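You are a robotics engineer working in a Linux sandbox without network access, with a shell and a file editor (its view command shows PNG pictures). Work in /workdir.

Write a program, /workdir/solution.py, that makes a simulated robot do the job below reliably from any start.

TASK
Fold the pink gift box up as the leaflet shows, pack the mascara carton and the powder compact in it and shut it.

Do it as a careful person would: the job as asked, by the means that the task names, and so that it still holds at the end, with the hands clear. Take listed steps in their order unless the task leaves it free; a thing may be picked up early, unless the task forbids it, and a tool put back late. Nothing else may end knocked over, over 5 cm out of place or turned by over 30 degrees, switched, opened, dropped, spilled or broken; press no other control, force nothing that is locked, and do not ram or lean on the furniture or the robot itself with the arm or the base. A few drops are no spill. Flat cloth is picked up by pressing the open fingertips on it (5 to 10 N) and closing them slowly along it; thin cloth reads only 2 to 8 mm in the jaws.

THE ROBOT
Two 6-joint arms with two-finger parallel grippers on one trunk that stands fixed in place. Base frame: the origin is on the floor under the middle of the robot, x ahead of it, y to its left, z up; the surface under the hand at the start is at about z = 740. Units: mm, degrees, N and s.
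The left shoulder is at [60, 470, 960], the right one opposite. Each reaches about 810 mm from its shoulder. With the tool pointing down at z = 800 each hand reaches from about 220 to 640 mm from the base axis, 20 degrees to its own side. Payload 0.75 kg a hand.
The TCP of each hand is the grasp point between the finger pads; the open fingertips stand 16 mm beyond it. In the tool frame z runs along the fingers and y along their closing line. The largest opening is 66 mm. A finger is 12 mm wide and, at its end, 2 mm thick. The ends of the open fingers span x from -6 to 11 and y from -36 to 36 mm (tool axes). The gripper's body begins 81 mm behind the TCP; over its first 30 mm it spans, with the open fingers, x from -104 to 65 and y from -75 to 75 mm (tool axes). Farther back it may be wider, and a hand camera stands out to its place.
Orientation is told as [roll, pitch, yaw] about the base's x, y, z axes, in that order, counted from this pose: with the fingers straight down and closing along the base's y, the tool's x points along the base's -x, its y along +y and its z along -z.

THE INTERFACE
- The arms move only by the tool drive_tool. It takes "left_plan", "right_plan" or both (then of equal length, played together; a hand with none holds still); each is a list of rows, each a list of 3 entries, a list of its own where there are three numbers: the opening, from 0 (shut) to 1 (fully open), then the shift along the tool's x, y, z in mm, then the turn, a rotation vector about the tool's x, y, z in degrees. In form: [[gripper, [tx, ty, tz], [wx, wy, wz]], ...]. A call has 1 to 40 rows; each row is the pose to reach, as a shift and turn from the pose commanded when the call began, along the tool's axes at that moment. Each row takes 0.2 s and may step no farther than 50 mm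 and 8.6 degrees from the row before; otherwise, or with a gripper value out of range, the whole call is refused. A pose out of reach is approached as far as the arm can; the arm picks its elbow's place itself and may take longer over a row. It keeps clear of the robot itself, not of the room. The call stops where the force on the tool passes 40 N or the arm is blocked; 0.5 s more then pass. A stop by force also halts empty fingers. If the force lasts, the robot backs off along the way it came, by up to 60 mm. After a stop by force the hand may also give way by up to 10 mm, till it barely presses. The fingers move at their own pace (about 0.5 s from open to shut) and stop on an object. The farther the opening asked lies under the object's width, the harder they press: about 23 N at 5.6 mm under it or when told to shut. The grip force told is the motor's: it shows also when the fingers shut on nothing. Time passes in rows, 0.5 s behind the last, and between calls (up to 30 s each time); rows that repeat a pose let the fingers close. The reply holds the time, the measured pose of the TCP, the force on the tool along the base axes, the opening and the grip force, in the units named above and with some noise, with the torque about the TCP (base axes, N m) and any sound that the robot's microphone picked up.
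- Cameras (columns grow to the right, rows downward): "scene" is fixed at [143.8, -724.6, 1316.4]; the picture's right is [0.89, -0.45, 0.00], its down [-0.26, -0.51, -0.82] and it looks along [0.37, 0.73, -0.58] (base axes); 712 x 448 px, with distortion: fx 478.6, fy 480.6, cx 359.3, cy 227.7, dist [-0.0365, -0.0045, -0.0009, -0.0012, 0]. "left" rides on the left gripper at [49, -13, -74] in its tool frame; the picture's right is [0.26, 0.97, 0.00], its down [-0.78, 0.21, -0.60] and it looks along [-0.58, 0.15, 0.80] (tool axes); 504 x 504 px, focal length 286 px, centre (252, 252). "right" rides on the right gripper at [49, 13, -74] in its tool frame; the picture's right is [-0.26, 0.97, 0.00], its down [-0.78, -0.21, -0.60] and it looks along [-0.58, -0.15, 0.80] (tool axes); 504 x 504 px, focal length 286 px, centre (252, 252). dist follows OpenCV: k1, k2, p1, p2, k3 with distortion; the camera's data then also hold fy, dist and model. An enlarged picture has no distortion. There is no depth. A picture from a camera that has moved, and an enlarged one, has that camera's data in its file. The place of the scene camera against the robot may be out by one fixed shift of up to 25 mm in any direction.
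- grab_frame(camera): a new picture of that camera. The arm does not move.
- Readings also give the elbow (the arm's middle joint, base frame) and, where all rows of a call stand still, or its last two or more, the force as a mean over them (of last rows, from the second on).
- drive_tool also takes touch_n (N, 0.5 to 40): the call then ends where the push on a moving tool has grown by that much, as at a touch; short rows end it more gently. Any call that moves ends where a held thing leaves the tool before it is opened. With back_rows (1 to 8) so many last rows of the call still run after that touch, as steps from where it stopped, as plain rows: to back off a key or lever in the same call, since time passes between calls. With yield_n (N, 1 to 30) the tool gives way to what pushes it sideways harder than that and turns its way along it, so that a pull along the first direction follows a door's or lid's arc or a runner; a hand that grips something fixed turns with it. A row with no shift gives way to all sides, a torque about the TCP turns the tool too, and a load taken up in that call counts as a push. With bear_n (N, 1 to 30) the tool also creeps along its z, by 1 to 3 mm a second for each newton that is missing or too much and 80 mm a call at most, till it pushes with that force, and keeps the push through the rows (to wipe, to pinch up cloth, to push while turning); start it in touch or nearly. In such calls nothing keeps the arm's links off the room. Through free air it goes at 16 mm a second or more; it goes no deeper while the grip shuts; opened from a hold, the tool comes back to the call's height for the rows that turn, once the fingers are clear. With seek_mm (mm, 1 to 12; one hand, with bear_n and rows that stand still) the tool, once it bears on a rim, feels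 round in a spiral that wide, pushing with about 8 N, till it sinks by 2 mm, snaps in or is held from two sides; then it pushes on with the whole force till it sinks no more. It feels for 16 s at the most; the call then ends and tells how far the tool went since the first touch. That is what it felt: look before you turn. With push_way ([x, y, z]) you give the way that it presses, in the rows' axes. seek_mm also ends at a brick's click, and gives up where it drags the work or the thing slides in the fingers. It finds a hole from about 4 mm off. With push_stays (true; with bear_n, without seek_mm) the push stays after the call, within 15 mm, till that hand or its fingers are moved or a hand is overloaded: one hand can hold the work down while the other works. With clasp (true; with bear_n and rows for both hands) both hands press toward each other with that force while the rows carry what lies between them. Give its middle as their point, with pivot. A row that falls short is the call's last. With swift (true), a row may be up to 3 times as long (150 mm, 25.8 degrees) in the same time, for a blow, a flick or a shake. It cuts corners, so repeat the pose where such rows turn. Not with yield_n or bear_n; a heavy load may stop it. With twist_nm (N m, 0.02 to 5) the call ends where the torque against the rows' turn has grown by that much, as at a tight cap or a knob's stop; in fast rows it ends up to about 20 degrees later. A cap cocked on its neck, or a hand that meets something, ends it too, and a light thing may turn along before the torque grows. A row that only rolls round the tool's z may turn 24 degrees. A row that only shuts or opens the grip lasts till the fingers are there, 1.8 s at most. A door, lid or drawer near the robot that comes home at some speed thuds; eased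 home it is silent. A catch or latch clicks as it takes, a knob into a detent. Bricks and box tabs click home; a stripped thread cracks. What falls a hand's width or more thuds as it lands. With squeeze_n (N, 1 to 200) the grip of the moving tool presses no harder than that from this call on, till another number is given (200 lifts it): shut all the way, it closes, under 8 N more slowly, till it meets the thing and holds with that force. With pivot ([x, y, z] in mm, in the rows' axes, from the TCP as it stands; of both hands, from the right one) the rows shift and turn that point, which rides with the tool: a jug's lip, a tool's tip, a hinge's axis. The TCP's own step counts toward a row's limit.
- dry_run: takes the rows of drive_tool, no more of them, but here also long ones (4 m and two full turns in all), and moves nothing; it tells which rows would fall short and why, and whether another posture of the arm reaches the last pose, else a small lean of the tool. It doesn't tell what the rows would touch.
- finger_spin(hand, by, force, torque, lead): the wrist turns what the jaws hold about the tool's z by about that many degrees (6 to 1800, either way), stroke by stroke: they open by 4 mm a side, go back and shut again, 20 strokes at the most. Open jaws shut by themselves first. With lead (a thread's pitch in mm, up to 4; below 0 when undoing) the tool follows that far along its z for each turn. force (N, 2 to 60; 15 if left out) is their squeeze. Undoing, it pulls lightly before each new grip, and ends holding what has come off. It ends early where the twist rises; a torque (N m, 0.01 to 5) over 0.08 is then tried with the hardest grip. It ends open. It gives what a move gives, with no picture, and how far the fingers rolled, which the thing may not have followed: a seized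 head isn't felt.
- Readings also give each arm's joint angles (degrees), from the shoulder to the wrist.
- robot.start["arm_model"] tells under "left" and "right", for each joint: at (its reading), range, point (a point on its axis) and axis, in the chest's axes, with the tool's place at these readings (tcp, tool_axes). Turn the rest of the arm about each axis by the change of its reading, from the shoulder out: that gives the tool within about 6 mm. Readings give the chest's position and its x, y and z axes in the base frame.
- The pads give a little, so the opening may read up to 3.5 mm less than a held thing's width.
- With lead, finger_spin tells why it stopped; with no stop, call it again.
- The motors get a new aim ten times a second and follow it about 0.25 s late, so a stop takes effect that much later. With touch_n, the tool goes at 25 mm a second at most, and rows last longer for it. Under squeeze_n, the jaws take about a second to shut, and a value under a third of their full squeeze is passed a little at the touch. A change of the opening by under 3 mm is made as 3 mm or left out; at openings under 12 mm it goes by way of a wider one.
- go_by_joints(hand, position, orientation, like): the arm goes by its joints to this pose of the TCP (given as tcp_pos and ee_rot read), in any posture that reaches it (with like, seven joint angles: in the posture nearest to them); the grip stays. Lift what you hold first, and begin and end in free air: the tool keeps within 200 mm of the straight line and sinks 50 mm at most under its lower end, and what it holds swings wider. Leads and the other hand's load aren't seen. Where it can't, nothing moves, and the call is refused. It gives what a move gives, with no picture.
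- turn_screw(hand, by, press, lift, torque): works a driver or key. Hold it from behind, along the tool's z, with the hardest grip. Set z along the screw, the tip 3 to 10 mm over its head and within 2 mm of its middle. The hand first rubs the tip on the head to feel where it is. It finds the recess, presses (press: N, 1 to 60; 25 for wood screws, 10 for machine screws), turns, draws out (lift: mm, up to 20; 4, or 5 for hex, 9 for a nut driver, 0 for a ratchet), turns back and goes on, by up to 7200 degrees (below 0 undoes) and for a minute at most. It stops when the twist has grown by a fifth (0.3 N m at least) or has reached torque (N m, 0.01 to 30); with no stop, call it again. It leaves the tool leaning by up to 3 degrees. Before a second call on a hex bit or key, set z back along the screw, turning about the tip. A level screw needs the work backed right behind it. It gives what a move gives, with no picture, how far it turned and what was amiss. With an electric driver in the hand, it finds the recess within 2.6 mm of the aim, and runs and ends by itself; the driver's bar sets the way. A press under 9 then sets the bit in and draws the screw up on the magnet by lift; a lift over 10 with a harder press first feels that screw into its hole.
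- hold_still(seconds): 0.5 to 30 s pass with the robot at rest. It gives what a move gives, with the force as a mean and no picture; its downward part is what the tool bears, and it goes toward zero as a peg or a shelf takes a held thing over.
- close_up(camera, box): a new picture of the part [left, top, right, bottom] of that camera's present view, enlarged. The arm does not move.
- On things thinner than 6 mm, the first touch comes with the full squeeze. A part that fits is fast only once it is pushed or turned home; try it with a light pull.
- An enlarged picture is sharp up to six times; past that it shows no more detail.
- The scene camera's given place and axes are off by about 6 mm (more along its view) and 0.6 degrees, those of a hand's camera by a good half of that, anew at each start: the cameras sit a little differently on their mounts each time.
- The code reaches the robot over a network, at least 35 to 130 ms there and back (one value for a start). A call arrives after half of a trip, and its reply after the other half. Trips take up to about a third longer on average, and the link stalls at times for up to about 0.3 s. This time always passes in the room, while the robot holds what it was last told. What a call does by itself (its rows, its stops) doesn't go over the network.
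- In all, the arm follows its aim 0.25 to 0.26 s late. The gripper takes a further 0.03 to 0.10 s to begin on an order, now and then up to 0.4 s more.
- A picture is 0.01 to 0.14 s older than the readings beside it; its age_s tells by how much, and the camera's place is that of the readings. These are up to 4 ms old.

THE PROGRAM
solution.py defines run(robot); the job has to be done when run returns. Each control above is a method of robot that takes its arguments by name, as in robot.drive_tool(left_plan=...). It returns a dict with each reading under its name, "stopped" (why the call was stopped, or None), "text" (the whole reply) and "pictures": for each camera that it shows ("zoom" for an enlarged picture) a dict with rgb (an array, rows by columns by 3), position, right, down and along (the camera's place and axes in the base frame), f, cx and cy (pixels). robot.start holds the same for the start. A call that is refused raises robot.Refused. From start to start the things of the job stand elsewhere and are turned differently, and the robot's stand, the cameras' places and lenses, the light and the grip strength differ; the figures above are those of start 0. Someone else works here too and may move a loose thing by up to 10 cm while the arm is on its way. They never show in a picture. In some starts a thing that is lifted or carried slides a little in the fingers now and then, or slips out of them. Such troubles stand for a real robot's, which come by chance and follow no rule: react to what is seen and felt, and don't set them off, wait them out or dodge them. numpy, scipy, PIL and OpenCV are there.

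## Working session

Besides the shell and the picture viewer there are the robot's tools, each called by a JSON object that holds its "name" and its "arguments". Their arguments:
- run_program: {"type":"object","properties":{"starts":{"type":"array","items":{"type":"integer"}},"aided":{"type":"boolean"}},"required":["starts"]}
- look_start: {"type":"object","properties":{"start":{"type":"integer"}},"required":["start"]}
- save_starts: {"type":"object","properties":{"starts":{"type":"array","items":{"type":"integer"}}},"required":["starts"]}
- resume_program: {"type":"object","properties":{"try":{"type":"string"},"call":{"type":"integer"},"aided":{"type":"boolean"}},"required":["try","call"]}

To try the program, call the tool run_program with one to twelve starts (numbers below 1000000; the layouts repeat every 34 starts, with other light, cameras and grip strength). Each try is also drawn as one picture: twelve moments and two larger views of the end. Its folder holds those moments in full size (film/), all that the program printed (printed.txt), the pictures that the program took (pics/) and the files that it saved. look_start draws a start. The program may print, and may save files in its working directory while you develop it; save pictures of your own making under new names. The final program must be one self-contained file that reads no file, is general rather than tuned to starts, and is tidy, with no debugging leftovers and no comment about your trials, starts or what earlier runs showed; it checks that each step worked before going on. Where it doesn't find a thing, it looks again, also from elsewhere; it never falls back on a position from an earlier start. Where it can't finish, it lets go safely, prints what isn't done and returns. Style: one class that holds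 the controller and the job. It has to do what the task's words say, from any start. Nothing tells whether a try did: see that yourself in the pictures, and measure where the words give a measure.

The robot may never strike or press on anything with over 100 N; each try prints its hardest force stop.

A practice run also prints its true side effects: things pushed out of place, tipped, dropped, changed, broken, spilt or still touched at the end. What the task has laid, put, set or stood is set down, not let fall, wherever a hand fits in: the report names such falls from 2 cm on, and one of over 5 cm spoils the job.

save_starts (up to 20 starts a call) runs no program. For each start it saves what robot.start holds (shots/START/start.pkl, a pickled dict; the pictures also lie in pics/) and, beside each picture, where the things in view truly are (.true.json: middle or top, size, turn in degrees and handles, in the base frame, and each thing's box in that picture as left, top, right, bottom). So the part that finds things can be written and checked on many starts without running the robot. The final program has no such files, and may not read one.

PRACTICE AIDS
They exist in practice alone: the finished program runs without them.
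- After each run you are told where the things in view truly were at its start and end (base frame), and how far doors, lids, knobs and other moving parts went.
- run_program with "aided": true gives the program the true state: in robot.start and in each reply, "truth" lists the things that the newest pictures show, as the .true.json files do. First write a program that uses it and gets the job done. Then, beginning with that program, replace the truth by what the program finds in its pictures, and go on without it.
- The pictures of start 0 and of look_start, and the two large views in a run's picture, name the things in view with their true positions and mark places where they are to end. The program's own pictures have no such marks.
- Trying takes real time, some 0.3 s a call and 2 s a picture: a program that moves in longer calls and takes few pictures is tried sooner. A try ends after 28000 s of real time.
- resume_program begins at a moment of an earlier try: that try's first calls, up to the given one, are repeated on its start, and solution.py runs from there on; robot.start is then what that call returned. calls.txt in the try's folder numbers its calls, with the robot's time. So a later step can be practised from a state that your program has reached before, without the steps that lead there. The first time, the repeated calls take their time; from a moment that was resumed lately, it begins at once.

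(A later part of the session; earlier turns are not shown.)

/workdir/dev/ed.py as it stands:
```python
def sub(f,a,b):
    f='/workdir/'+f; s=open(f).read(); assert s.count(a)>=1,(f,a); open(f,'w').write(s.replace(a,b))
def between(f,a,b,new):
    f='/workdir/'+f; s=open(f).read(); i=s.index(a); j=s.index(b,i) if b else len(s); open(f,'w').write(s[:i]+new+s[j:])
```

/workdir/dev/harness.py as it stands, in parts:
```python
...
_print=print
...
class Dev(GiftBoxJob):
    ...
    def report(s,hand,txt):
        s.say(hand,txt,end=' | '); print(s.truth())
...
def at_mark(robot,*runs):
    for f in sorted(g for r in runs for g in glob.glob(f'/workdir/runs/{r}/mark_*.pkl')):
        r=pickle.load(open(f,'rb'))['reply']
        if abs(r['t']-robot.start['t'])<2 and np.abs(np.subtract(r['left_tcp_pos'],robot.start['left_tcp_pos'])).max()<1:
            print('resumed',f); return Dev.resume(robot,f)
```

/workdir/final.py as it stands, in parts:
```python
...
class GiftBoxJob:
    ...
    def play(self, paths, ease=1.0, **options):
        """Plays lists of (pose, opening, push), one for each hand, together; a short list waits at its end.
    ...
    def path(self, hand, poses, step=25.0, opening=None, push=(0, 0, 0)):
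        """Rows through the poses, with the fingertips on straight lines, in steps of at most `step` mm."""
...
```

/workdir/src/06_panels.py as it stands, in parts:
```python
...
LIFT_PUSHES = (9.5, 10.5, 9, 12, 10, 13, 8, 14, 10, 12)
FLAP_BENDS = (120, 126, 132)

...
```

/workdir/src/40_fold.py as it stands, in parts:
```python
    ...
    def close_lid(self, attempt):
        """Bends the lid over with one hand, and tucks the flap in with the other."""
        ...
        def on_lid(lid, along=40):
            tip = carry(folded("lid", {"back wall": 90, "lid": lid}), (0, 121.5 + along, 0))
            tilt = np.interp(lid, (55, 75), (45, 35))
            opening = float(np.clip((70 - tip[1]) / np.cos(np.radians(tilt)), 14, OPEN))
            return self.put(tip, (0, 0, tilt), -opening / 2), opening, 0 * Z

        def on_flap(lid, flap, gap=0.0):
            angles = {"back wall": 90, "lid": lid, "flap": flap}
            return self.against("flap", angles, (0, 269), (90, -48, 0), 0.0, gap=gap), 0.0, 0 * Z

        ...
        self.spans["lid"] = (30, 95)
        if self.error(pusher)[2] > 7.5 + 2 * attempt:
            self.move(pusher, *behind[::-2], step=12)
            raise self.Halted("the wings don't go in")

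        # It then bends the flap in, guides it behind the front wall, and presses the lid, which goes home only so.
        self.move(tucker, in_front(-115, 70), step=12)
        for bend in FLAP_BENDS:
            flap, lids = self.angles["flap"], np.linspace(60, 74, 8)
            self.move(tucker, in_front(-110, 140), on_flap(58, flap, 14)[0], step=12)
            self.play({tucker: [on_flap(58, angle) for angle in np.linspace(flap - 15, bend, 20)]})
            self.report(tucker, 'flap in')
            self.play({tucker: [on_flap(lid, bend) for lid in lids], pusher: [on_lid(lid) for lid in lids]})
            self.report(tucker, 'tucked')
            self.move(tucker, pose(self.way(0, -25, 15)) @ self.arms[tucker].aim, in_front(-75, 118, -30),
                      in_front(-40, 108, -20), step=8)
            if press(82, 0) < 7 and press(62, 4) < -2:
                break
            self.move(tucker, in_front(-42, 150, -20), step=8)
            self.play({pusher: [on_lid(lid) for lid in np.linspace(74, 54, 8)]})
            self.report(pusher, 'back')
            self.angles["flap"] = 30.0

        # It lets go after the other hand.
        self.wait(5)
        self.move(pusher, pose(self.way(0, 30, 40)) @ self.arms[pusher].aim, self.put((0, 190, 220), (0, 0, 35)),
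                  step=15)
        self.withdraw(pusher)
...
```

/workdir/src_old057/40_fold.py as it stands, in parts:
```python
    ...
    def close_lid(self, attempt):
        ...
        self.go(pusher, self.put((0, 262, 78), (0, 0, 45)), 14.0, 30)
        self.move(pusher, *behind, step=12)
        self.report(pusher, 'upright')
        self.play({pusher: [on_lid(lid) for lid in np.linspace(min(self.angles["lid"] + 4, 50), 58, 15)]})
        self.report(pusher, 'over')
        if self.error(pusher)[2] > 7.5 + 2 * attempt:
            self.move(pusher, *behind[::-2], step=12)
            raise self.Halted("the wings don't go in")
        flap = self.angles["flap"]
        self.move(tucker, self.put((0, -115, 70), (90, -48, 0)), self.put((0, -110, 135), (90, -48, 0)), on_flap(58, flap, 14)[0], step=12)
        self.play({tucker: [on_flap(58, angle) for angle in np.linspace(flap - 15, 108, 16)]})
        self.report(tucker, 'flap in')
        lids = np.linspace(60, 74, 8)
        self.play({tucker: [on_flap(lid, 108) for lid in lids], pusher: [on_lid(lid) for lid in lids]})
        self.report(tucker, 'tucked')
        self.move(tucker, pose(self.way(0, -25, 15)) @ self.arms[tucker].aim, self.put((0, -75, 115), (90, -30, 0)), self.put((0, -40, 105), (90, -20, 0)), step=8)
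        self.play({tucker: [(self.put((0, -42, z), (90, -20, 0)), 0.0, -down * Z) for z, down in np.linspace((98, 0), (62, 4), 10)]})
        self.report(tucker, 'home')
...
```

{"name": "run_program", "arguments": {"starts": [106,108,120,121,122,124,125,126], "aided": true}}

```text
start 106: the program ran to its end; ended at 1186 s after 604 calls; force stops 0; side effects: none; picture: runs/071_start106/film.png
truly, at the start (base frame, mm): pink gift box middle [424.0, -117.0, 741.0], turned 167.0 degrees; mascara carton middle [584.0, 150.0, 749.0], turned 55.0 degrees; pink gift box inside top [423.0, -118.0, 743.0], turned 167.0 degrees; powder compact middle [369.0, 135.0, 749.0], turned 3.0 degrees; pink gift box right side middle [317.0, -92.0, 741.0], turned to -0.0 degrees (shut 90.0, open 0.0); pink gift box right back ear middle [297.0, -182.0, 741.0], turned to 0.0 degrees (shut 90.0, open 0.0); pink gift box right front ear middle [338.0, -2.0, 741.0], turned to -0.0 degrees (shut 90.0, open 0.0); gold flat bead middle [456.0, 310.0, 750.0], turned -90.0 degrees; pink gift box back wall middle [403.0, -208.0, 741.0], turned to -0.0 degrees (shut 90.0, open 0.0); pink gift box inner wall middle [458.0, 35.0, 741.0], turned to -0.0 degrees (shut 90.0, open 0.0); pink gift box front wall middle [445.0, -25.0, 741.0], turned to -0.0 degrees (shut 90.0, open 0.0); yellow square bead middle [506.0, 310.0, 752.0], turned -90.0 degrees; pink gift box right lid wing middle [287.0, -276.0, 741.0], turned to 0.0 degrees (shut 90.0, open 0.0); teal round bead middle [456.0, 360.0, 753.0], turned -90.0 degrees; pink gift box wall top middle [452.0, 5.0, 741.0], turned to -0.0 degrees (shut 90.0, open 0.0); pink gift box lid middle [383.0, -295.0, 741.0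], turned to -0.0 degrees (shut 90.0, open 0.0)
truly, at the end (base frame, mm): pink gift box middle [389.0, 0.0, 741.0], turned 180.0 degrees; pink gift box inside top [389.0, -2.0, 743.0], turned 180.0 degrees; gold flat bead middle [456.0, 310.0, 750.0], turned -90.0 degrees; teal round bead middle [456.0, 360.0, 753.0], turned -90.0 degrees; pink gift box wall top middle [389.0, 63.0, 796.0], turned to 93.2 degrees (shut 90.0, open 0.0); yellow square bead middle [506.0, 310.0, 752.0], turned -90.0 degrees; pink gift box front wall middle [389.0, 67.0, 769.0], turned to 89.5 degrees (shut 90.0, open 0.0); pink gift box inner wall middle [389.0, 59.0, 769.0], turned to 86.0 degrees (shut 90.0, open 0.0); pink gift box lid flap middle [389.0, 55.0, 770.0], turned to 86.0 degrees (shut 90.0, open 0.0); white round bead middle [506.0, 360.0, 753.0], turned -90.0 degrees; pink gift box back wall middle [389.0, -68.0, 769.0], turned to 87.8 degrees (shut 90.0, open 0.0); pink square bead middle [556.0, 310.0, 752.0], turned -90.0 degrees; pink gift box lid middle [389.0, -7.0, 795.0], turned to 93.8 degrees (shut 90.0, open 0.0); pink gift box right side middle [308.0, 0.0, 769.0], turned to 90.3 degrees (shut 90.0, open 0.0); pink gift box right lid wing middle [313.0, -5.0, 774.0], turned to 93.3 degrees (shut 90.0, open 0.0); charm ring middle [556.0, 360.0, 762.0], turned -90.0 degrees
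truly, parts that move: pink gift box right side turns from 90 (shut) to 0 (open) degrees: -0 at the start, -0 to 155.9 on the way, 90.3 at the end; pink gift box right back ear turns from 90 (shut) to 0 (open) degrees: 0 at the start, -61.7 to 145.5 on the way, 89.5 at the end; pink gift box right front ear turns from 90 (shut) to 0 (open) degrees: -0 at the start, -61.7 to 149.4 on the way, 89.6 at the end; pink gift box back wall turns from 90 (shut) to 0 (open) degrees: -0 at the start, -0.4 to 90.5 on the way, 87.8 at the end; pink gift box inner wall turns from 90 (shut) to 0 (open) degrees: -0 at the start, -0.1 to 104.8 on the way, 86 at the end; pink gift box front wall turns from 90 (shut) to 0 (open) degrees: -0 at the start, -0 to 90.4 on the way, 89.5 at the end; pink gift box right lid wing turns from 90 (shut) to 0 (open) degrees: 0 at the start, 0 to 160.4 on the way, 93.3 at the end; pink gift box wall top turns from 90 (shut) to 0 (open) degrees: -0 at the start, -0 to 98.2 on the way, 93.2 at the end
DONE 1186.1 {'ns': 90, 'nbe': 90, 'nfe': 90, 'bw': 88, 'iw': 86, 'fw': 91, 'nw': 93, 'wt': 93, 'lid': 94, 'fs': 90, 'flap': 86, 'fbe': 90, 'ffe': 90}

start 108: the program ran to its end; ended at 1113 s after 559 calls; force stops 0; side effects: none; picture: runs/071_start108/film.png
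truly, at the start (base frame, mm): pink gift box middle [394.0, -92.0, 741.0], turned 172.0 degrees; mascara carton middle [564.0, 151.0, 749.0], turned 103.0 degrees; pink gift box inside top [393.0, -94.0, 743.0], turned 172.0 degrees; powder compact middle [373.0, 149.0, 749.0], turned 151.0 degrees; pink gift box back wall middle [380.0, -185.0, 741.0], turned to -0.0 degrees (shut 90.0, open 0.0); pink gift box lid middle [367.0, -273.0, 741.0], turned to -0.0 degrees (shut 90.0, open 0.0); pink gift box right back ear middle [272.0, -167.0, 741.0], turned to 0.0 degrees (shut 90.0, open 0.0); pink gift box left back ear middle [488.0, -200.0, 741.0], turned to 0.0 degrees (shut 90.0, open 0.0); pink gift box right lid wing middle [270.0, -262.0, 741.0], turned to 0.0 degrees (shut 90.0, open 0.0); pink gift box right side middle [286.0, -76.0, 741.0], turned to -0.0 degrees (shut 90.0, open 0.0); pink gift box left lid wing middle [462.0, -291.0, 741.0], turned to 0.0 degrees (shut 90.0, open 0.0); pink gift box left side middle [502.0, -108.0, 741.0], turned to -0.0 degrees (shut 90.0, open 0.0); pink gift box lid flap middle [354.0, -357.0, 741.0], turned to 0.0 degrees (shut 90.0, open 0.0); pink gift box front wall middle [407.0, 1.0, 741.0], turned to -0.0 degrees (shut 90.0, open 0.0); pink gift box right front ear middle [299.0, 16.0, 741.0], turned to -0.0 degrees (shut 90.0, open 0.0); pink gift box left front ear middle [515.0, -16.0, 741.0], turned to -0.0 degrees (shut 90.0, open 0.0)
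truly, at the end (base frame, mm): pink gift box middle [395.0, -1.0, 741.0], turned -180.0 degrees; pink gift box inside top [395.0, -3.0, 743.0], turned -180.0 degrees; gold flat bead middle [406.0, 410.0, 750.0], turned -90.0 degrees; pink gift box wall top middle [395.0, 62.0, 797.0], turned to 87.3 degrees (shut 90.0, open 0.0); teal bottle cap middle [381.0, -465.0, 758.0], turned -90.0 degrees; yellow square bead middle [456.0, 410.0, 752.0], turned -90.0 degrees; teal round bead middle [406.0, 460.0, 753.0], turned -90.0 degrees; pink gift box front wall middle [395.0, 66.0, 769.0], turned to 89.5 degrees (shut 90.0, open 0.0); pink gift box back wall middle [395.0, -69.0, 769.0], turned to 87.8 degrees (shut 90.0, open 0.0); pink gift box inner wall middle [395.0, 59.0, 770.0], turned to 92.0 degrees (shut 90.0, open 0.0); pink gift box lid flap middle [395.0, 54.0, 770.0], turned to 86.2 degrees (shut 90.0, open 0.0); white round bead middle [456.0, 460.0, 753.0], turned -90.0 degrees; pink square bead middle [506.0, 410.0, 752.0], turned -90.0 degrees; purple perfume bottle middle [381.0, -535.0, 771.0], turned -90.0 degrees; pink gift box lid middle [395.0, -8.0, 795.0], turned to 93.6 degrees (shut 90.0, open 0.0); pink gift box right lid wing middle [320.0, -6.0, 775.0], turned to 95.5 degrees (shut 90.0, open 0.0)
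truly, parts that move: pink gift box back wall turns from 90 (shut) to 0 (open) degrees: -0 at the start, -0.8 to 90.4 on the way, 87.8 at the end; pink gift box lid turns from 90 (shut) to 0 (open) degrees: -0 at the start, -0.1 to 93.6 on the way, 93.6 at the end; pink gift box right back ear turns from 90 (shut) to 0 (open) degrees: 0 at the start, -68.9 to 149.7 on the way, 89.5 at the end; pink gift box left back ear turns from 90 (shut) to 0 (open) degrees: 0 at the start, -75 to 151.4 on the way, 89.5 at the end; pink gift box right lid wing turns from 90 (shut) to 0 (open) degrees: 0 at the start, 0 to 162.8 on the way, 95.5 at the end; pink gift box right side turns from 90 (shut) to 0 (open) degrees: -0 at the start, -0 to 158.1 on the way, 91.2 at the end; pink gift box left lid wing turns from 90 (shut) to 0 (open) degrees: 0 at the start, 0 to 164.3 on the way, 96.1 at the end; pink gift box left side turns from 90 (shut) to 0 (open) degrees: -0 at the start, -0 to 160 on the way, 90 at the end
DONE 1112.8 {'bw': 88, 'lid': 94, 'nbe': 90, 'fbe': 90, 'nw': 96, 'ns': 91, 'fw': 90, 'fs': 90, 'flap': 86, 'nfe': 90, 'ffe': 90, 'wt': 87, 'iw': 92}

start 120: the program ran to its end; ended at 1120 s after 576 calls; force stops 0; side effects: none; picture: runs/071_start120/film.png
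truly, at the start (base frame, mm): pink gift box middle [371.0, -96.0, 741.0], turned 179.0 degrees; mascara carton middle [414.0, 243.0, 749.0], turned 176.0 degrees; pink gift box inside top [371.0, -98.0, 743.0], turned 179.0 degrees; powder compact middle [286.0, 201.0, 749.0], turned 56.0 degrees; pink gift box right side middle [262.0, -94.0, 741.0], turned to -0.0 degrees (shut 90.0, open 0.0); pink gift box back wall middle [369.0, -190.0, 741.0], turned to -0.0 degrees (shut 90.0, open 0.0); pink gift box right back ear middle [260.0, -187.0, 741.0], turned to 0.0 degrees (shut 90.0, open 0.0); pink gift box front wall middle [372.0, -2.0, 741.0], turned to -0.0 degrees (shut 90.0, open 0.0); pink gift box right front ear middle [263.0, -2.0, 741.0], turned to -0.0 degrees (shut 90.0, open 0.0); pink gift box wall top middle [373.0, 29.0, 741.0], turned to -0.0 degrees (shut 90.0, open 0.0); pink gift box left side middle [480.0, -98.0, 741.0], turned to -0.0 degrees (shut 90.0, open 0.0); pink gift box left back ear middle [478.0, -190.0, 741.0], turned to 0.0 degrees (shut 90.0, open 0.0); pink gift box lid middle [368.0, -279.0, 741.0], turned to -0.0 degrees (shut 90.0, open 0.0); pink gift box inner wall middle [373.0, 59.0, 741.0], turned to -0.0 degrees (shut 90.0, open 0.0); pink gift box right lid wing middle [271.0, -281.0, 741.0], turned to 0.0 degrees (shut 90.0, open 0.0); pink gift box left front ear middle [481.0, -5.0, 741.0], turned to -0.0 degrees (shut 90.0, open 0.0)
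truly, at the end (base frame, mm): pink gift box inside top [388.0, -3.0, 743.0], turned -179.0 degrees; gold flat bead middle [306.0, 410.0, 750.0], turned -90.0 degrees; yellow square bead middle [356.0, 410.0, 752.0], turned -90.0 degrees; teal bottle cap middle [281.0, -465.0, 758.0], turned -90.0 degrees; pink square bead middle [406.0, 410.0, 752.0], turned -90.0 degrees; purple bottle cap middle [346.0, -465.0, 758.0], turned -90.0 degrees; pink gift box wall top middle [387.0, 62.0, 796.0], turned to 91.3 degrees (shut 90.0, open 0.0); teal round bead middle [306.0, 460.0, 753.0], turned -90.0 degrees; white round bead middle [356.0, 460.0, 753.0], turned -90.0 degrees; pink bottle cap middle [411.0, -465.0, 758.0], turned -90.0 degrees; pink gift box front wall middle [387.0, 66.0, 769.0], turned to 89.5 degrees (shut 90.0, open 0.0); charm ring middle [406.0, 460.0, 762.0], turned -90.0 degrees; pink gift box inner wall middle [387.0, 59.0, 769.0], turned to 87.9 degrees (shut 90.0, open 0.0); pink gift box back wall middle [389.0, -69.0, 769.0], turned to 87.8 degrees (shut 90.0, open 0.0); pink gift box lid flap middle [387.0, 54.0, 770.0], turned to 86.2 degrees (shut 90.0, open 0.0); purple perfume bottle middle [281.0, -535.0, 771.0], turned -90.0 degrees
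truly, parts that move: pink gift box right side turns from 90 (shut) to 0 (open) degrees: -0 at the start, -0 to 157.6 on the way, 91.3 at the end; pink gift box back wall turns from 90 (shut) to 0 (open) degrees: -0 at the start, -0.9 to 90.5 on the way, 87.8 at the end; pink gift box right back ear turns from 90 (shut) to 0 (open) degrees: 0 at the start, -67.2 to 151.6 on the way, 89.5 at the end; pink gift box front wall turns from 90 (shut) to 0 (open) degrees: -0 at the start, -0 to 90.4 on the way, 89.5 at the end; pink gift box right front ear turns from 90 (shut) to 0 (open) degrees: -0 at the start, -67.2 to 149.5 on the way, 89.6 at the end; pink gift box wall top turns from 90 (shut) to 0 (open) degrees: -0 at the start, -0 to 97.6 on the way, 91.3 at the end; pink gift box left side turns from 90 (shut) to 0 (open) degrees: -0 at the start, -0 to 159.3 on the way, 91.3 at the end; pink gift box left back ear turns from 90 (shut) to 0 (open) degrees: 0 at the start, -72.8 to 151.4 on the way, 89.5 at the end
DONE 1120.2 {'ns': 91, 'bw': 88, 'nbe': 90, 'fw': 93, 'nfe': 90, 'wt': 91, 'fs': 91, 'fbe': 90, 'lid': 94, 'iw': 88, 'nw': 94, 'ffe': 90, 'flap': 86}

start 121: the program ran to its end; ended at 1028 s after 514 calls; force stops 0; side effects: none; picture: runs/071_start121/film.png
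truly, at the start (base frame, mm): pink gift box middle [479.0, -33.0, 741.0], turned 175.0 degrees; mascara carton middle [589.0, 215.0, 749.0], turned 2.0 degrees; pink gift box inside top [479.0, -35.0, 743.0], turned 175.0 degrees; powder compact middle [503.0, 199.0, 749.0], turned 49.0 degrees; gold flat bead middle [406.0, 360.0, 750.0], turned -90.0 degrees; yellow square bead middle [456.0, 360.0, 752.0], turned -90.0 degrees; pink gift box right back ear middle [363.0, -117.0, 741.0], turned to 0.0 degrees (shut 90.0, open 0.0); teal round bead middle [406.0, 410.0, 753.0], turned -90.0 degrees; pink square bead middle [506.0, 360.0, 752.0], turned -90.0 degrees; pink gift box right side middle [371.0, -24.0, 741.0], turned to -0.0 degrees (shut 90.0, open 0.0); pink gift box right lid wing middle [368.0, -211.0, 741.0], turned to 0.0 degrees (shut 90.0, open 0.0); white round bead middle [456.0, 410.0, 753.0], turned -90.0 degrees; pink gift box inner wall middle [492.0, 122.0, 741.0], turned to -0.0 degrees (shut 90.0, open 0.0); charm ring middle [506.0, 410.0, 762.0], turned -90.0 degrees; pink gift box right front ear middle [378.0, 68.0, 741.0], turned to -0.0 degrees (shut 90.0, open 0.0); pink gift box back wall middle [472.0, -127.0, 741.0], turned to -0.0 degrees (shut 90.0, open 0.0)
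truly, at the end (base frame, mm): pink gift box middle [388.0, 1.0, 741.0], turned -180.0 degrees; pink gift box inside top [388.0, 0.0, 743.0], turned -180.0 degrees; gold flat bead middle [406.0, 360.0, 750.0], turned -90.0 degrees; teal round bead middle [406.0, 410.0, 753.0], turned -90.0 degrees; yellow square bead middle [456.0, 360.0, 752.0], turned -90.0 degrees; pink gift box wall top middle [388.0, 65.0, 796.0], turned to 91.5 degrees (shut 90.0, open 0.0); white round bead middle [456.0, 410.0, 753.0], turned -90.0 degrees; pink gift box front wall middle [388.0, 68.0, 769.0], turned to 89.5 degrees (shut 90.0, open 0.0); pink gift box back wall middle [388.0, -66.0, 769.0], turned to 87.9 degrees (shut 90.0, open 0.0); pink square bead middle [506.0, 360.0, 752.0], turned -90.0 degrees; pink gift box inner wall middle [388.0, 61.0, 769.0], turned to 87.8 degrees (shut 90.0, open 0.0); pink gift box lid flap middle [388.0, 56.0, 769.0], turned to 85.3 degrees (shut 90.0, open 0.0); charm ring middle [506.0, 410.0, 762.0], turned -90.0 degrees; teal bottle cap middle [381.0, -515.0, 758.0], turned -90.0 degrees; pink gift box lid middle [388.0, -6.0, 794.0], turned to 94.5 degrees (shut 90.0, open 0.0); pink gift box right lid wing middle [313.0, -4.0, 774.0], turned to 95.3 degrees (shut 90.0, open 0.0)
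truly, parts that move: pink gift box right back ear turns from 90 (shut) to 0 (open) degrees: 0 at the start, -69.3 to 149 on the way, 89.5 at the end; pink gift box right side turns from 90 (shut) to 0 (open) degrees: -0 at the start, -0 to 158.2 on the way, 91.3 at the end; pink gift box right lid wing turns from 90 (shut) to 0 (open) degrees: 0 at the start, 0 to 162.4 on the way, 95.3 at the end; pink gift box inner wall turns from 90 (shut) to 0 (open) degrees: -0 at the start, -0 to 110.5 on the way, 87.8 at the end; pink gift box right front ear turns from 90 (shut) to 0 (open) degrees: -0 at the start, -69.3 to 151.4 on the way, 89.6 at the end; pink gift box back wall turns from 90 (shut) to 0 (open) degrees: -0 at the start, -1.1 to 90.5 on the way, 87.9 at the end; pink gift box lid turns from 90 (shut) to 0 (open) degrees: -0 at the start, -0.2 to 94.5 on the way, 94.5 at the end; pink gift box lid flap turns from 90 (shut) to 0 (open) degrees: 0 at the start, 0 to 111.3 on the way, 85.3 at the end
DONE 1028.3 {'nbe': 90, 'ns': 91, 'nw': 95, 'iw': 88, 'nfe': 90, 'bw': 88, 'lid': 94, 'flap': 85, 'fw': 94, 'wt': 92, 'ffe': 90, 'fs': 91, 'fbe': 90}

start 122: the program ran to its end; ended at 1219 s after 642 calls; force stops 1, the hardest at 41 N; side effects: none; picture: runs/071_start122/film.png
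truly, at the start (base frame, mm): pink gift box middle [414.0, -19.0, 741.0], turned 152.0 degrees; mascara carton middle [403.0, 320.0, 749.0], turned 153.0 degrees; pink gift box inside top [413.0, -21.0, 743.0], turned 152.0 degrees; powder compact middle [276.0, 198.0, 749.0], turned -86.0 degrees; pink perfume bottle middle [396.0, -535.0, 771.0], turned -90.0 degrees; purple perfume bottle middle [331.0, -535.0, 771.0], turned -90.0 degrees; teal perfume bottle middle [461.0, -535.0, 771.0], turned -90.0 degrees; purple bottle cap middle [396.0, -465.0, 758.0], turned -90.0 degrees; teal bottle cap middle [331.0, -465.0, 758.0], turned -90.0 degrees; pink bottle cap middle [461.0, -465.0, 758.0], turned -90.0 degrees; yellow square bead middle [406.0, 410.0, 752.0], turned -90.0 degrees; pink square bead middle [456.0, 410.0, 752.0], turned -90.0 degrees; gold flat bead middle [356.0, 410.0, 750.0], turned -90.0 degrees; pink gift box inner wall middle [486.0, 119.0, 741.0], turned to -0.0 degrees (shut 90.0, open 0.0); pink gift box right front ear middle [360.0, 113.0, 741.0], turned to -0.0 degrees (shut 90.0, open 0.0); pink gift box wall top middle [472.0, 92.0, 741.0], turned to -0.0 degrees (shut 90.0, open 0.0)
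truly, at the end (base frame, mm): pink gift box middle [387.0, 4.0, 741.0], turned -180.0 degrees; pink gift box inside top [387.0, 2.0, 743.0], turned -180.0 degrees; gold flat bead middle [356.0, 410.0, 750.0], turned -90.0 degrees; yellow square bead middle [406.0, 410.0, 752.0], turned -90.0 degrees; teal bottle cap middle [331.0, -465.0, 758.0], turned -90.0 degrees; pink gift box wall top middle [386.0, 67.0, 796.0], turned to 91.6 degrees (shut 90.0, open 0.0); teal round bead middle [356.0, 460.0, 753.0], turned -90.0 degrees; purple bottle cap middle [396.0, -465.0, 758.0], turned -90.0 degrees; pink square bead middle [456.0, 410.0, 752.0], turned -90.0 degrees; white round bead middle [406.0, 460.0, 753.0], turned -90.0 degrees; pink gift box front wall middle [386.0, 71.0, 769.0], turned to 89.5 degrees (shut 90.0, open 0.0); pink gift box back wall middle [387.0, -64.0, 769.0], turned to 87.9 degrees (shut 90.0, open 0.0); pink gift box inner wall middle [386.0, 64.0, 769.0], turned to 87.7 degrees (shut 90.0, open 0.0); pink gift box lid flap middle [387.0, 59.0, 769.0], turned to 85.6 degrees (shut 90.0, open 0.0); charm ring middle [456.0, 460.0, 762.0], turned -90.0 degrees; pink bottle cap middle [461.0, -465.0, 758.0], turned -90.0 degrees
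truly, parts that move: pink gift box inner wall turns from 90 (shut) to 0 (open) degrees: -0 at the start, -0 to 110 on the way, 87.7 at the end; pink gift box right front ear turns from 90 (shut) to 0 (open) degrees: -0 at the start, -68 to 150.9 on the way, 89.6 at the end; pink gift box wall top turns from 90 (shut) to 0 (open) degrees: -0 at the start, -0 to 96.8 on the way, 91.6 at the end; pink gift box lid flap turns from 90 (shut) to 0 (open) degrees: 0 at the start, 0 to 110.1 on the way, 85.6 at the end; pink gift box lid turns from 90 (shut) to 0 (open) degrees: -0 at the start, -0.2 to 94.2 on the way, 94.2 at the end; pink gift box left lid wing turns from 90 (shut) to 0 (open) degrees: 0 at the start, 0 to 166 on the way, 97.6 at the end; pink gift box right lid wing turns from 90 (shut) to 0 (open) degrees: 0 at the start, 0 to 161.8 on the way, 95.6 at the end; pink gift box back wall turns from 90 (shut) to 0 (open) degrees: -0 at the start, -0.9 to 90.5 on the way, 87.9 at the end
DONE 1218.7 {'iw': 88, 'nfe': 90, 'wt': 92, 'flap': 86, 'lid': 94, 'fw': 90, 'nw': 96, 'bw': 88, 'ns': 91, 'nbe': 90, 'ffe': 90, 'fs': 90, 'fbe': 90}

start 124: the program ran to its end; ended at 1123 s after 581 calls; force stops 0; side effects: none; picture: runs/071_start124/film.png
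truly, at the start (base frame, mm): pink gift box middle [246.0, 44.0, 741.0], turned -173.0 degrees; mascara carton middle [479.0, 247.0, 749.0], turned 98.0 degrees; pink gift box inside top [246.0, 43.0, 743.0], turned -173.0 degrees; powder compact middle [334.0, 294.0, 749.0], turned -16.0 degrees; pink gift box left side middle [354.0, 57.0, 741.0], turned to -0.0 degrees (shut 90.0, open 0.0); pink gift box back wall middle [257.0, -49.0, 741.0], turned to -0.0 degrees (shut 90.0, open 0.0); pink gift box left back ear middle [365.0, -35.0, 741.0], turned to 0.0 degrees (shut 90.0, open 0.0); pink gift box front wall middle [235.0, 138.0, 741.0], turned to -0.0 degrees (shut 90.0, open 0.0); pink gift box left front ear middle [343.0, 149.0, 741.0], turned to -0.0 degrees (shut 90.0, open 0.0); pink gift box wall top middle [231.0, 169.0, 741.0], turned to -0.0 degrees (shut 90.0, open 0.0); pink gift box lid middle [267.0, -138.0, 741.0], turned to -0.0 degrees (shut 90.0, open 0.0); pink gift box right back ear middle [149.0, -60.0, 741.0], turned to 0.0 degrees (shut 90.0, open 0.0); pink gift box left lid wing middle [364.0, -129.0, 741.0], turned to 0.0 degrees (shut 90.0, open 0.0); yellow square bead middle [356.0, 460.0, 752.0], turned -90.0 degrees; pink square bead middle [406.0, 460.0, 752.0], turned -90.0 degrees; pink gift box inner wall middle [228.0, 199.0, 741.0], turned to -0.0 degrees (shut 90.0, open 0.0)
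truly, at the end (base frame, mm): pink gift box middle [391.0, 0.0, 741.0], turned 180.0 degrees; pink gift box inside top [391.0, -2.0, 743.0], turned 180.0 degrees; teal bottle cap middle [281.0, -415.0, 758.0], turned -90.0 degrees; purple bottle cap middle [346.0, -415.0, 758.0], turned -90.0 degrees; pink bottle cap middle [411.0, -415.0, 758.0], turned -90.0 degrees; gold flat bead middle [306.0, 460.0, 750.0], turned -90.0 degrees; pink gift box wall top middle [391.0, 63.0, 797.0], turned to 89.9 degrees (shut 90.0, open 0.0); yellow square bead middle [356.0, 460.0, 752.0], turned -90.0 degrees; purple perfume bottle middle [281.0, -485.0, 771.0], turned -90.0 degrees; pink perfume bottle middle [346.0, -485.0, 771.0], turned -90.0 degrees; pink square bead middle [406.0, 460.0, 752.0], turned -90.0 degrees; pink gift box back wall middle [391.0, -68.0, 769.0], turned to 87.8 degrees (shut 90.0, open 0.0); pink gift box front wall middle [391.0, 66.0, 769.0], turned to 89.5 degrees (shut 90.0, open 0.0); teal perfume bottle middle [411.0, -485.0, 771.0], turned -90.0 degrees; pink gift box inner wall middle [391.0, 59.0, 769.0], turned to 89.4 degrees (shut 90.0, open 0.0); pink gift box lid flap middle [391.0, 55.0, 769.0], turned to 85.6 degrees (shut 90.0, open 0.0)
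truly, parts that move: pink gift box left side turns from 90 (shut) to 0 (open) degrees: -0 at the start, -0 to 158.3 on the way, 91.3 at the end; pink gift box back wall turns from 90 (shut) to 0 (open) degrees: -0 at the start, -0.9 to 90.5 on the way, 87.8 at the end; pink gift box left back ear turns from 90 (shut) to 0 (open) degrees: 0 at the start, -69.3 to 153.1 on the way, 89.5 at the end; pink gift box front wall turns from 90 (shut) to 0 (open) degrees: -0 at the start, -0 to 90.4 on the way, 89.5 at the end; pink gift box left front ear turns from 90 (shut) to 0 (open) degrees: -0 at the start, -69.3 to 152.6 on the way, 89.6 at the end; pink gift box wall top turns from 90 (shut) to 0 (open) degrees: -0 at the start, -0 to 97.6 on the way, 89.9 at the end; pink gift box lid turns from 90 (shut) to 0 (open) degrees: -0 at the start, -0.1 to 94.2 on the way, 94.2 at the end; pink gift box right back ear turns from 90 (shut) to 0 (open) degrees: 0 at the start, -70.2 to 148.8 on the way, 89.5 at the end
DONE 1123.4 {'fs': 91, 'bw': 88, 'fbe': 90, 'fw': 94, 'ffe': 90, 'wt': 90, 'lid': 94, 'nbe': 90, 'iw': 89, 'nw': 96, 'flap': 86, 'ns': 91, 'nfe': 90}

start 125: the program ran to its end; ended at 1117 s after 574 calls; force stops 0; side effects: none; picture: runs/071_start125/film.png
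truly, at the start (base frame, mm): pink gift box middle [453.0, -105.0, 741.0], turned 124.0 degrees; mascara carton middle [627.0, 163.0, 749.0], turned -5.0 degrees; pink gift box inside top [451.0, -106.0, 743.0], turned 124.0 degrees; powder compact middle [348.0, 150.0, 749.0], turned -143.0 degrees; pink gift box right back ear middle [315.0, -66.0, 741.0], turned to 0.0 degrees (shut 90.0, open 0.0); pink gift box back wall middle [375.0, -157.0, 741.0], turned to -0.0 degrees (shut 90.0, open 0.0); pink gift box right lid wing middle [244.0, -128.0, 741.0], turned to 0.0 degrees (shut 90.0, open 0.0); pink gift box right side middle [392.0, -14.0, 741.0], turned to -0.0 degrees (shut 90.0, open 0.0); pink gift box lid middle [301.0, -207.0, 741.0], turned to -0.0 degrees (shut 90.0, open 0.0); nail buffer block middle [302.0, 920.0, 785.0], turned -90.0 degrees; pink gift box left back ear middle [437.0, -247.0, 741.0], turned to 0.0 degrees (shut 90.0, open 0.0); pink gift box lid flap middle [231.0, -254.0, 741.0], turned to 0.0 degrees (shut 90.0, open 0.0); pink gift box left lid wing middle [353.0, -290.0, 741.0], turned to 0.0 degrees (shut 90.0, open 0.0); pink gift box right front ear middle [469.0, 37.0, 741.0], turned to -0.0 degrees (shut 90.0, open 0.0); pink gift box left side middle [514.0, -195.0, 741.0], turned to -0.0 degrees (shut 90.0, open 0.0); pink gift box front wall middle [531.0, -52.0, 741.0], turned to -0.0 degrees (shut 90.0, open 0.0)
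truly, at the end (base frame, mm): pink gift box middle [396.0, 0.0, 741.0], turned -179.0 degrees; gold flat bead middle [406.0, 360.0, 750.0], turned -90.0 degrees; teal round bead middle [406.0, 410.0, 753.0], turned -90.0 degrees; yellow square bead middle [456.0, 360.0, 752.0], turned -90.0 degrees; pink gift box wall top middle [395.0, 64.0, 797.0], turned to 83.2 degrees (shut 90.0, open 0.0); white round bead middle [456.0, 410.0, 753.0], turned -90.0 degrees; pink gift box front wall middle [395.0, 67.0, 769.0], turned to 89.5 degrees (shut 90.0, open 0.0); pink square bead middle [506.0, 360.0, 752.0], turned -90.0 degrees; pink gift box back wall middle [396.0, -68.0, 769.0], turned to 87.8 degrees (shut 90.0, open 0.0); pink gift box inner wall middle [395.0, 60.0, 770.0], turned to 96.0 degrees (shut 90.0, open 0.0); pink gift box lid flap middle [395.0, 55.0, 772.0], turned to 86.7 degrees (shut 90.0, open 0.0); charm ring middle [506.0, 410.0, 762.0], turned -90.0 degrees; teal bottle cap middle [381.0, -515.0, 758.0], turned -90.0 degrees; pink gift box lid middle [396.0, -7.0, 796.0], turned to 93.1 degrees (shut 90.0, open 0.0); pink gift box right lid wing middle [321.0, -5.0, 775.0], turned to 95.1 degrees (shut 90.0, open 0.0); charm pin middle [476.0, 510.0, 813.0], turned -90.0 degrees
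truly, parts that move: pink gift box right back ear turns from 90 (shut) to 0 (open) degrees: 0 at the start, -70.4 to 151.6 on the way, 89.5 at the end; pink gift box back wall turns from 90 (shut) to 0 (open) degrees: -0 at the start, -0.5 to 90.5 on the way, 87.8 at the end; pink gift box right lid wing turns from 90 (shut) to 0 (open) degrees: 0 at the start, 0 to 162.6 on the way, 95.1 at the end; pink gift box right side turns from 90 (shut) to 0 (open) degrees: -0 at the start, -0 to 158.5 on the way, 91.3 at the end; pink gift box lid turns from 90 (shut) to 0 (open) degrees: -0 at the start, -0.2 to 93.1 on the way, 93.1 at the end; pink gift box left back ear turns from 90 (shut) to 0 (open) degrees: 0 at the start, -72 to 153.9 on the way, 89.5 at the end; pink gift box lid flap turns from 90 (shut) to 0 (open) degrees: 0 at the start, 0 to 110.2 on the way, 86.7 at the end; pink gift box left lid wing turns from 90 (shut) to 0 (open) degrees: 0 at the start, 0 to 162.1 on the way, 94.7 at the end
DONE 1117.4 {'nbe': 90, 'bw': 88, 'nw': 95, 'ns': 91, 'lid': 93, 'fbe': 90, 'flap': 87, 'fw': 90, 'nfe': 90, 'fs': 91, 'wt': 83, 'iw': 96, 'ffe': 90}

start 126: the program ran to its end; ended at 1199 s after 615 calls; force stops 0; side effects: none; picture: runs/071_start126/film.png
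truly, at the start (base frame, mm): pink gift box middle [395.0, -94.0, 741.0], turned 30.0 degrees; mascara carton middle [531.0, 164.0, 749.0], turned -143.0 degrees; pink gift box inside top [394.0, -92.0, 743.0], turned 30.0 degrees; powder compact middle [299.0, 237.0, 749.0], turned 11.0 degrees; pink gift box right lid wing middle [388.0, 116.0, 741.0], turned to 0.0 degrees (shut 90.0, open 0.0); pink gift box left side middle [300.0, -148.0, 741.0], turned to -0.0 degrees (shut 90.0, open 0.0); pink gift box lid flap middle [263.0, 139.0, 741.0], turned to 0.0 degrees (shut 90.0, open 0.0); pink gift box left back ear middle [254.0, -67.0, 741.0], turned to 0.0 degrees (shut 90.0, open 0.0); pink gift box back wall middle [348.0, -12.0, 741.0], turned to -0.0 degrees (shut 90.0, open 0.0); pink gift box lid middle [304.0, 66.0, 741.0], turned to -0.0 degrees (shut 90.0, open 0.0); pink gift box left front ear middle [346.0, -228.0, 741.0], turned to -0.0 degrees (shut 90.0, open 0.0); pink gift box front wall middle [441.0, -176.0, 741.0], turned to -0.0 degrees (shut 90.0, open 0.0); pink gift box right back ear middle [444.0, 41.0, 741.0], turned to 0.0 degrees (shut 90.0, open 0.0); pink gift box wall top middle [457.0, -203.0, 741.0], turned to -0.0 degrees (shut 90.0, open 0.0); pink gift box right side middle [490.0, -40.0, 741.0], turned to -0.0 degrees (shut 90.0, open 0.0); pink gift box left lid wing middle [218.0, 20.0, 741.0], turned to 0.0 degrees (shut 90.0, open 0.0)
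truly, at the end (base frame, mm): pink gift box middle [399.0, -2.0, 741.0], turned 179.0 degrees; pink gift box inside top [399.0, -3.0, 743.0], turned 179.0 degrees; gold flat bead middle [356.0, 410.0, 750.0], turned -90.0 degrees; yellow square bead middle [406.0, 410.0, 752.0], turned -90.0 degrees; teal bottle cap middle [331.0, -465.0, 758.0], turned -90.0 degrees; pink gift box wall top middle [401.0, 62.0, 797.0], turned to 83.6 degrees (shut 90.0, open 0.0); teal round bead middle [356.0, 460.0, 753.0], turned -90.0 degrees; purple bottle cap middle [396.0, -465.0, 758.0], turned -90.0 degrees; pink square bead middle [456.0, 410.0, 752.0], turned -90.0 degrees; white round bead middle [406.0, 460.0, 753.0], turned -90.0 degrees; pink gift box front wall middle [401.0, 65.0, 769.0], turned to 89.5 degrees (shut 90.0, open 0.0); pink gift box back wall middle [398.0, -69.0, 769.0], turned to 87.8 degrees (shut 90.0, open 0.0); pink gift box inner wall middle [401.0, 58.0, 770.0], turned to 95.7 degrees (shut 90.0, open 0.0); pink gift box lid flap middle [400.0, 54.0, 770.0], turned to 86.1 degrees (shut 90.0, open 0.0); pink bottle cap middle [461.0, -465.0, 758.0], turned -90.0 degrees; charm ring middle [456.0, 460.0, 762.0], turned -90.0 degrees
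truly, parts that move: pink gift box right lid wing turns from 90 (shut) to 0 (open) degrees: 0 at the start, 0 to 162.5 on the way, 94.8 at the end; pink gift box left side turns from 90 (shut) to 0 (open) degrees: -0 at the start, -0 to 159.1 on the way, 91.3 at the end; pink gift box lid flap turns from 90 (shut) to 0 (open) degrees: 0 at the start, 0 to 110.6 on the way, 86.1 at the end; pink gift box left back ear turns from 90 (shut) to 0 (open) degrees: 0 at the start, -72.2 to 149.2 on the way, 89.5 at the end; pink gift box back wall turns from 90 (shut) to 0 (open) degrees: -0 at the start, -0.6 to 90.5 on the way, 87.8 at the end; pink gift box lid turns from 90 (shut) to 0 (open) degrees: -0 at the start, -0.2 to 93.7 on the way, 93.7 at the end; pink gift box left front ear turns from 90 (shut) to 0 (open) degrees: -0 at the start, -72.2 to 152.8 on the way, 89.6 at the end; pink gift box front wall turns from 90 (shut) to 0 (open) degrees: -0 at the start, -0 to 90.4 on the way, 89.5 at the end
DONE 1198.6 {'nw': 95, 'fs': 91, 'flap': 86, 'fbe': 90, 'bw': 88, 'lid': 94, 'ffe': 90, 'fw': 92, 'nbe': 90, 'wt': 84, 'ns': 91, 'iw': 96, 'nfe': 90}
```

```bash
cd /workdir; for d in runs/071_start*; do echo $d; grep -A14 "== mark raised" $d/log.txt | grep -E " tucked | pressed |SOUND" | cut -c1-100 | tr '\n' ';' | sed -E 's/ box [^;]*;/; /g; s/ tip [^ ]* / /g; s/ F [^|]*\|//g'; echo; grep -E "^the |STOP|adrift|confirm 0\.[1-9]|^(find|fold|pack|shut)" $d/log.txt | cut -c1-170; grep -c lifted $d/log.txt; done
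```

```text
runs/071_start106
577 l tucked err -2,-3,-1 flap=108 lid=69; 580 l pressed err -0,4,21 bw=86 flap=92 iw=87 lid=74 wt=92; 588 l tucked err -2,-3,-1 bw=86 fw=92 flap=108 lid=73 nw=94; 591 l pressed err -1,-1,2 bw=87 flap=94 lid=82; 593 l pressed err -0,-4,-5 bw=88 flap=86 lid=94; 
7
runs/071_start108
543 l tucked err -1,-3,-2 bw=89 flap=106 lid=70; 546 l pressed err -0,1,2 bw=87 flap=94 lid=81; 548 l pressed err 2,-3,-5 bw=88 flap=86 lid=93; 
STOP 318 stopped in row 18 (left hand): the held thing left the tool; the commanded pose is now the measured one
7
runs/071_start120
547 l tucked err -2,-1,-1 flap=114 lid=67; 550 l pressed err 0,-0,1 flap=65 lid=78; 552 l pressed err 1,-1,2 bw=88 flap=8 lid=90; 560 l tucked err -2,-4,-2 bw=86 lid=76; 563 l pressed err -0,0,1 fw=93 flap=94 lid=82 nw=94; 565 l pressed err 1,-3,-5 bw=88 flap=86 lid=93; 
    adrift [-1.2 -1.6 -5.8]
STOP 417 stopped in row 5 (left hand): the held thing left the tool; the commanded pose is now the measured one
the mascara carton wasn't set down: stopped in row 5 (left hand): the held thing left the tool; the commanded pose is now the measured one
STOP 435 stopped in row 5 (left hand): the held thing left the tool; the commanded pose is now the measured one
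the mascara carton wasn't set down: stopped in row 5 (left hand): the held thing left the tool; the commanded pose is now the measured one
7
runs/071_start121
498 l tucked err -3,-2,-1 lid=71; 501 l pressed err 0,1,3 bw=87 flap=94 lid=81; 503 l pressed err 1,-3,-5 bw=88 flap=86 lid=94; 
STOP 250 stopped in row 18 (left hand): the held thing left the tool; the commanded pose is now the measured one
STOP 403 stopped in row 5 (left hand): the held thing left the tool; the commanded pose is now the measured one
the powder compact wasn't set down: stopped in row 5 (left hand): the held thing left the tool; the commanded pose is now the measured one
6
runs/071_start122
626 l tucked err -1,-3,-2 bw=88 flap=106 lid=74; 629 l pressed err 1,0,1 flap=94 lid=82; 631 l pressed err 2,-3,-5 flap=86 lid=94; 
STOP 342 stopped in row 18 (left hand): the held thing left the tool; the commanded pose is now the measured one
the powder compact isn't packed: the hand didn't get down to the powder compact
STOP 529 stopped in row 1 (left hand): the force on the tool passed its limit at 41 N (the readings are from after the stop); the commanded pose is now the measured one
7
runs/071_start124
550 l tucked err -3,-3,0 bw=88 flap=108 lid=69; 553 l pressed err -2,-2,1 bw=87 flap=61 lid=82; 555 l pressed err -2,-3,0 fw=94 flap=1 lid=91 nw=96; 563 l tucked err -4,-3,-2 bw=86 flap=103 lid=76; 566 l pressed err -2,-2,2 flap=94 lid=82; 568 l pressed err -2,-4,-5 bw=88 flap=86 lid=94; 
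    adrift [ 1.3  5.5 -5.4]
7
runs/071_start125
558 l tucked err -3,-3,-2 bw=87 flap=107 lid=75; 561 l pressed err 0,0,2 flap=94 lid=81; 563 l pressed err 1,-3,-5 flap=87 lid=93; 
STOP 319 stopped in row 18 (left hand): the held thing left the tool; the commanded pose is now the measured one
6
runs/071_start126
586 l tucked err -2,-2,-0 bw=90 lid=67; 589 l pressed err -1,0,2 bw=90 flap=64 lid=78; 591 l pressed err -0,-0,2 bw=88 flap=10 lid=90; 599 l tucked err -4,-3,0 bw=86 flap=100 lid=76; 602 l pressed err -2,-1,3 fw=92 flap=94 lid=81 nw=95; 604 l pressed err 0,-4,-5 bw=88 flap=86 lid=93; 
    adrift [3.3 0.9 5.8]
STOP 356 stopped in row 18 (left hand): the held thing left the tool; the commanded pose is now the measured one
6
```

```bash
cd /workdir; grep "mark raised" runs/071_start{120,126,106}/log.txt; python3 - <<'E'
import sys; sys.path.insert(0,'dev')
from ed import *
f='src/40_fold.py'
sub(f,"""            flap, lids = self.angles["flap"], np.linspace(60, 74, 8)
""","""            flap = self.angles["flap"]
""")
sub(f,"""            self.play({tucker: [on_flap(lid, bend) for lid in lids], pusher: [on_lid(lid) for lid in lids]})
            self.report(tucker, 'tucked')
""","""            self.play({tucker: [on_flap(lid, bend) for lid in np.linspace(60, 75, 9)],
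                       pusher: [on_lid(lid) for lid in np.linspace(61, 86, 12)]})
            self.report(pusher, 'tucked')
            self.report(tucker, 'tucked')
""")
sub(f,"np.linspace(74, 54, 8)","np.linspace(82, 54, 8)")
sub('src/06_panels.py',"(120, 126, 132)","(116, 122, 128)")
E
cat > solution.py <<'E'
import sys; sys.path.insert(0,'/workdir/dev')
import harness
from harness import *
def run(robot):
    j=at_mark(robot,'071_start*'); j.close_lid(0)
    harness._print(open('log.txt').read())
E
```

```text
runs/071_start120/log.txt:== mark raised call 534 t 1036.6 real 1228
runs/071_start126/log.txt:== mark raised call 573 t 1113.7 real 1357
runs/071_start106/log.txt:== mark raised call 564 t 1103.9 real 1336
```

{"name": "resume_program", "arguments": {"try": "071_start120", "call": 534, "aided": true}}

```text
start 120: the program ran to its end; ended at 1095 s after 29 calls; force stops 0; side effects: none; picture: runs/072_start120/film.png
truly, at the start (base frame, mm): pink gift box middle [371.0, -96.0, 741.0], turned 179.0 degrees; mascara carton middle [414.0, 243.0, 749.0], turned 176.0 degrees; pink gift box inside top [371.0, -98.0, 743.0], turned 179.0 degrees; powder compact middle [286.0, 201.0, 749.0], turned 56.0 degrees; pink gift box right side middle [262.0, -94.0, 741.0], turned to -0.0 degrees (shut 90.0, open 0.0); pink gift box back wall middle [369.0, -190.0, 741.0], turned to -0.0 degrees (shut 90.0, open 0.0); pink gift box right back ear middle [260.0, -187.0, 741.0], turned to 0.0 degrees (shut 90.0, open 0.0); pink gift box front wall middle [372.0, -2.0, 741.0], turned to -0.0 degrees (shut 90.0, open 0.0); pink gift box right front ear middle [263.0, -2.0, 741.0], turned to -0.0 degrees (shut 90.0, open 0.0); pink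 gift box wall top middle [373.0, 29.0, 741.0], turned to -0.0 degrees (shut 90.0, open 0.0); pink gift box left side middle [480.0, -98.0, 741.0], turned to -0.0 degrees (shut 90.0, open 0.0); pink gift box left back ear middle [478.0, -190.0, 741.0], turned to 0.0 degrees (shut 90.0, open 0.0); pink gift box lid middle [368.0, -279.0, 741.0], turned to -0.0 degrees (shut 90.0, open 0.0); pink gift box inner wall middle [373.0, 59.0, 741.0], turned to -0.0 degrees (shut 90.0, open 0.0); pink gift box right lid wing middle [271.0, -281.0, 741.0], turned to 0.0 degrees (shut 90.0, open 0.0); pink gift box left front ear middle [481.0, -5.0, 741.0], turned to -0.0 degrees (shut 90.0, open 0.0)
truly, at the end (base frame, mm): pink gift box middle [387.0, 1.0, 741.0], turned -179.0 degrees; pink gift box inside top [387.0, 0.0, 743.0], turned -179.0 degrees; pink gift box wall top middle [385.0, 65.0, 796.0], turned to 91.4 degrees (shut 90.0, open 0.0); pink gift box lid middle [387.0, -6.0, 794.0], turned to 94.3 degrees (shut 90.0, open 0.0); pink gift box front wall middle [385.0, 68.0, 769.0], turned to 89.5 degrees (shut 90.0, open 0.0); pink gift box inner wall middle [385.0, 61.0, 769.0], turned to 87.9 degrees (shut 90.0, open 0.0); pink gift box lid flap middle [385.0, 56.0, 769.0], turned to 85.5 degrees (shut 90.0, open 0.0); pink gift box right lid wing middle [312.0, -5.0, 774.0], turned to 95.0 degrees (shut 90.0, open 0.0); pink gift box left side middle [468.0, 3.0, 769.0], turned to 91.3 degrees (shut 90.0, open 0.0); pink gift box right side middle [306.0, -1.0, 769.0], turned to 91.3 degrees (shut 90.0, open 0.0); pink gift box back wall middle [389.0, -66.0, 769.0], turned to 87.9 degrees (shut 90.0, open 0.0); teal bottle cap middle [281.0, -465.0,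 758.0], turned -90.0 degrees; purple bottle cap middle [346.0, -465.0, 758.0], turned -90.0 degrees; pink bottle cap middle [411.0, -465.0, 758.0], turned -90.0 degrees; purple perfume bottle middle [281.0, -535.0, 771.0], turned -90.0 degrees; pink perfume bottle middle [346.0, -535.0, 771.0], turned -90.0 degrees
truly, parts that move: pink gift box right side turns from 90 (shut) to 0 (open) degrees: -0 at the start, -0 to 157.6 on the way, 91.3 at the end; pink gift box back wall turns from 90 (shut) to 0 (open) degrees: -0 at the start, -0.9 to 90.5 on the way, 87.9 at the end; pink gift box right back ear turns from 90 (shut) to 0 (open) degrees: 0 at the start, -67.2 to 151.6 on the way, 89.5 at the end; pink gift box front wall turns from 90 (shut) to 0 (open) degrees: -0 at the start, -0 to 90.4 on the way, 89.5 at the end; pink gift box right front ear turns from 90 (shut) to 0 (open) degrees: -0 at the start, -67.2 to 149.5 on the way, 89.6 at the end; pink gift box wall top turns from 90 (shut) to 0 (open) degrees: -0 at the start, -0 to 97.6 on the way, 91.4 at the end; pink gift box left side turns from 90 (shut) to 0 (open) degrees: -0 at the start, -0 to 159.3 on the way, 91.3 at the end; pink gift box left back ear turns from 90 (shut) to 0 (open) degrees: 0 at the start, -72.8 to 151.4 on the way, 89.5 at the end
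resumed /workdir/runs/071_start120/mark_raised.pkl
539 r upright tip -0,75,91 err -0,1,-0 F 6,6,2 w 14 | bw=89 lid=4 box 386,-1,181 d=-0,0,-0.2 
541 r over tip -3,54,66 err -3,2,4 F 5,6,5 w 50 | bw=90 fbe=90 fw=90 lid=50 nbe=90 box 387,0,181 d=-1,-1,-0.2 
545 l flap in tip -2,-47,97 err -2,-3,-1 F 5,-8,3 w 0 | bw=90 flap=108 fw=90 lid=54 box 387,0,181 d=-1,-1,-0.2 
547 r tucked tip -3,48,52 err -3,-0,6 F 7,11,10 w 53 | bw=90 flap=114 lid=75 box 387,0,181 d=-1,-1,-0.2 
548 l tucked tip -1,-56,60 err -1,-3,-3 F -0,-2,2 w 0 |  box 387,0,181 d=-1,-1,-0.2 
551 l pressed tip 1,-42,82 err 1,-0,-0 F -1,2,3 w 0 | bw=89 flap=96 lid=80 box 387,1,181 d=-2,-2,-0.2 
553 l pressed tip 2,-45,56 err 2,-3,-6 F -3,2,3 w 0 | flap=86 lid=94 box 387,1,181 d=-2,-2,-0.2 
563 see l lid~92 bw~88  |  box 387,1,181 d=-2,1,-0.2
```

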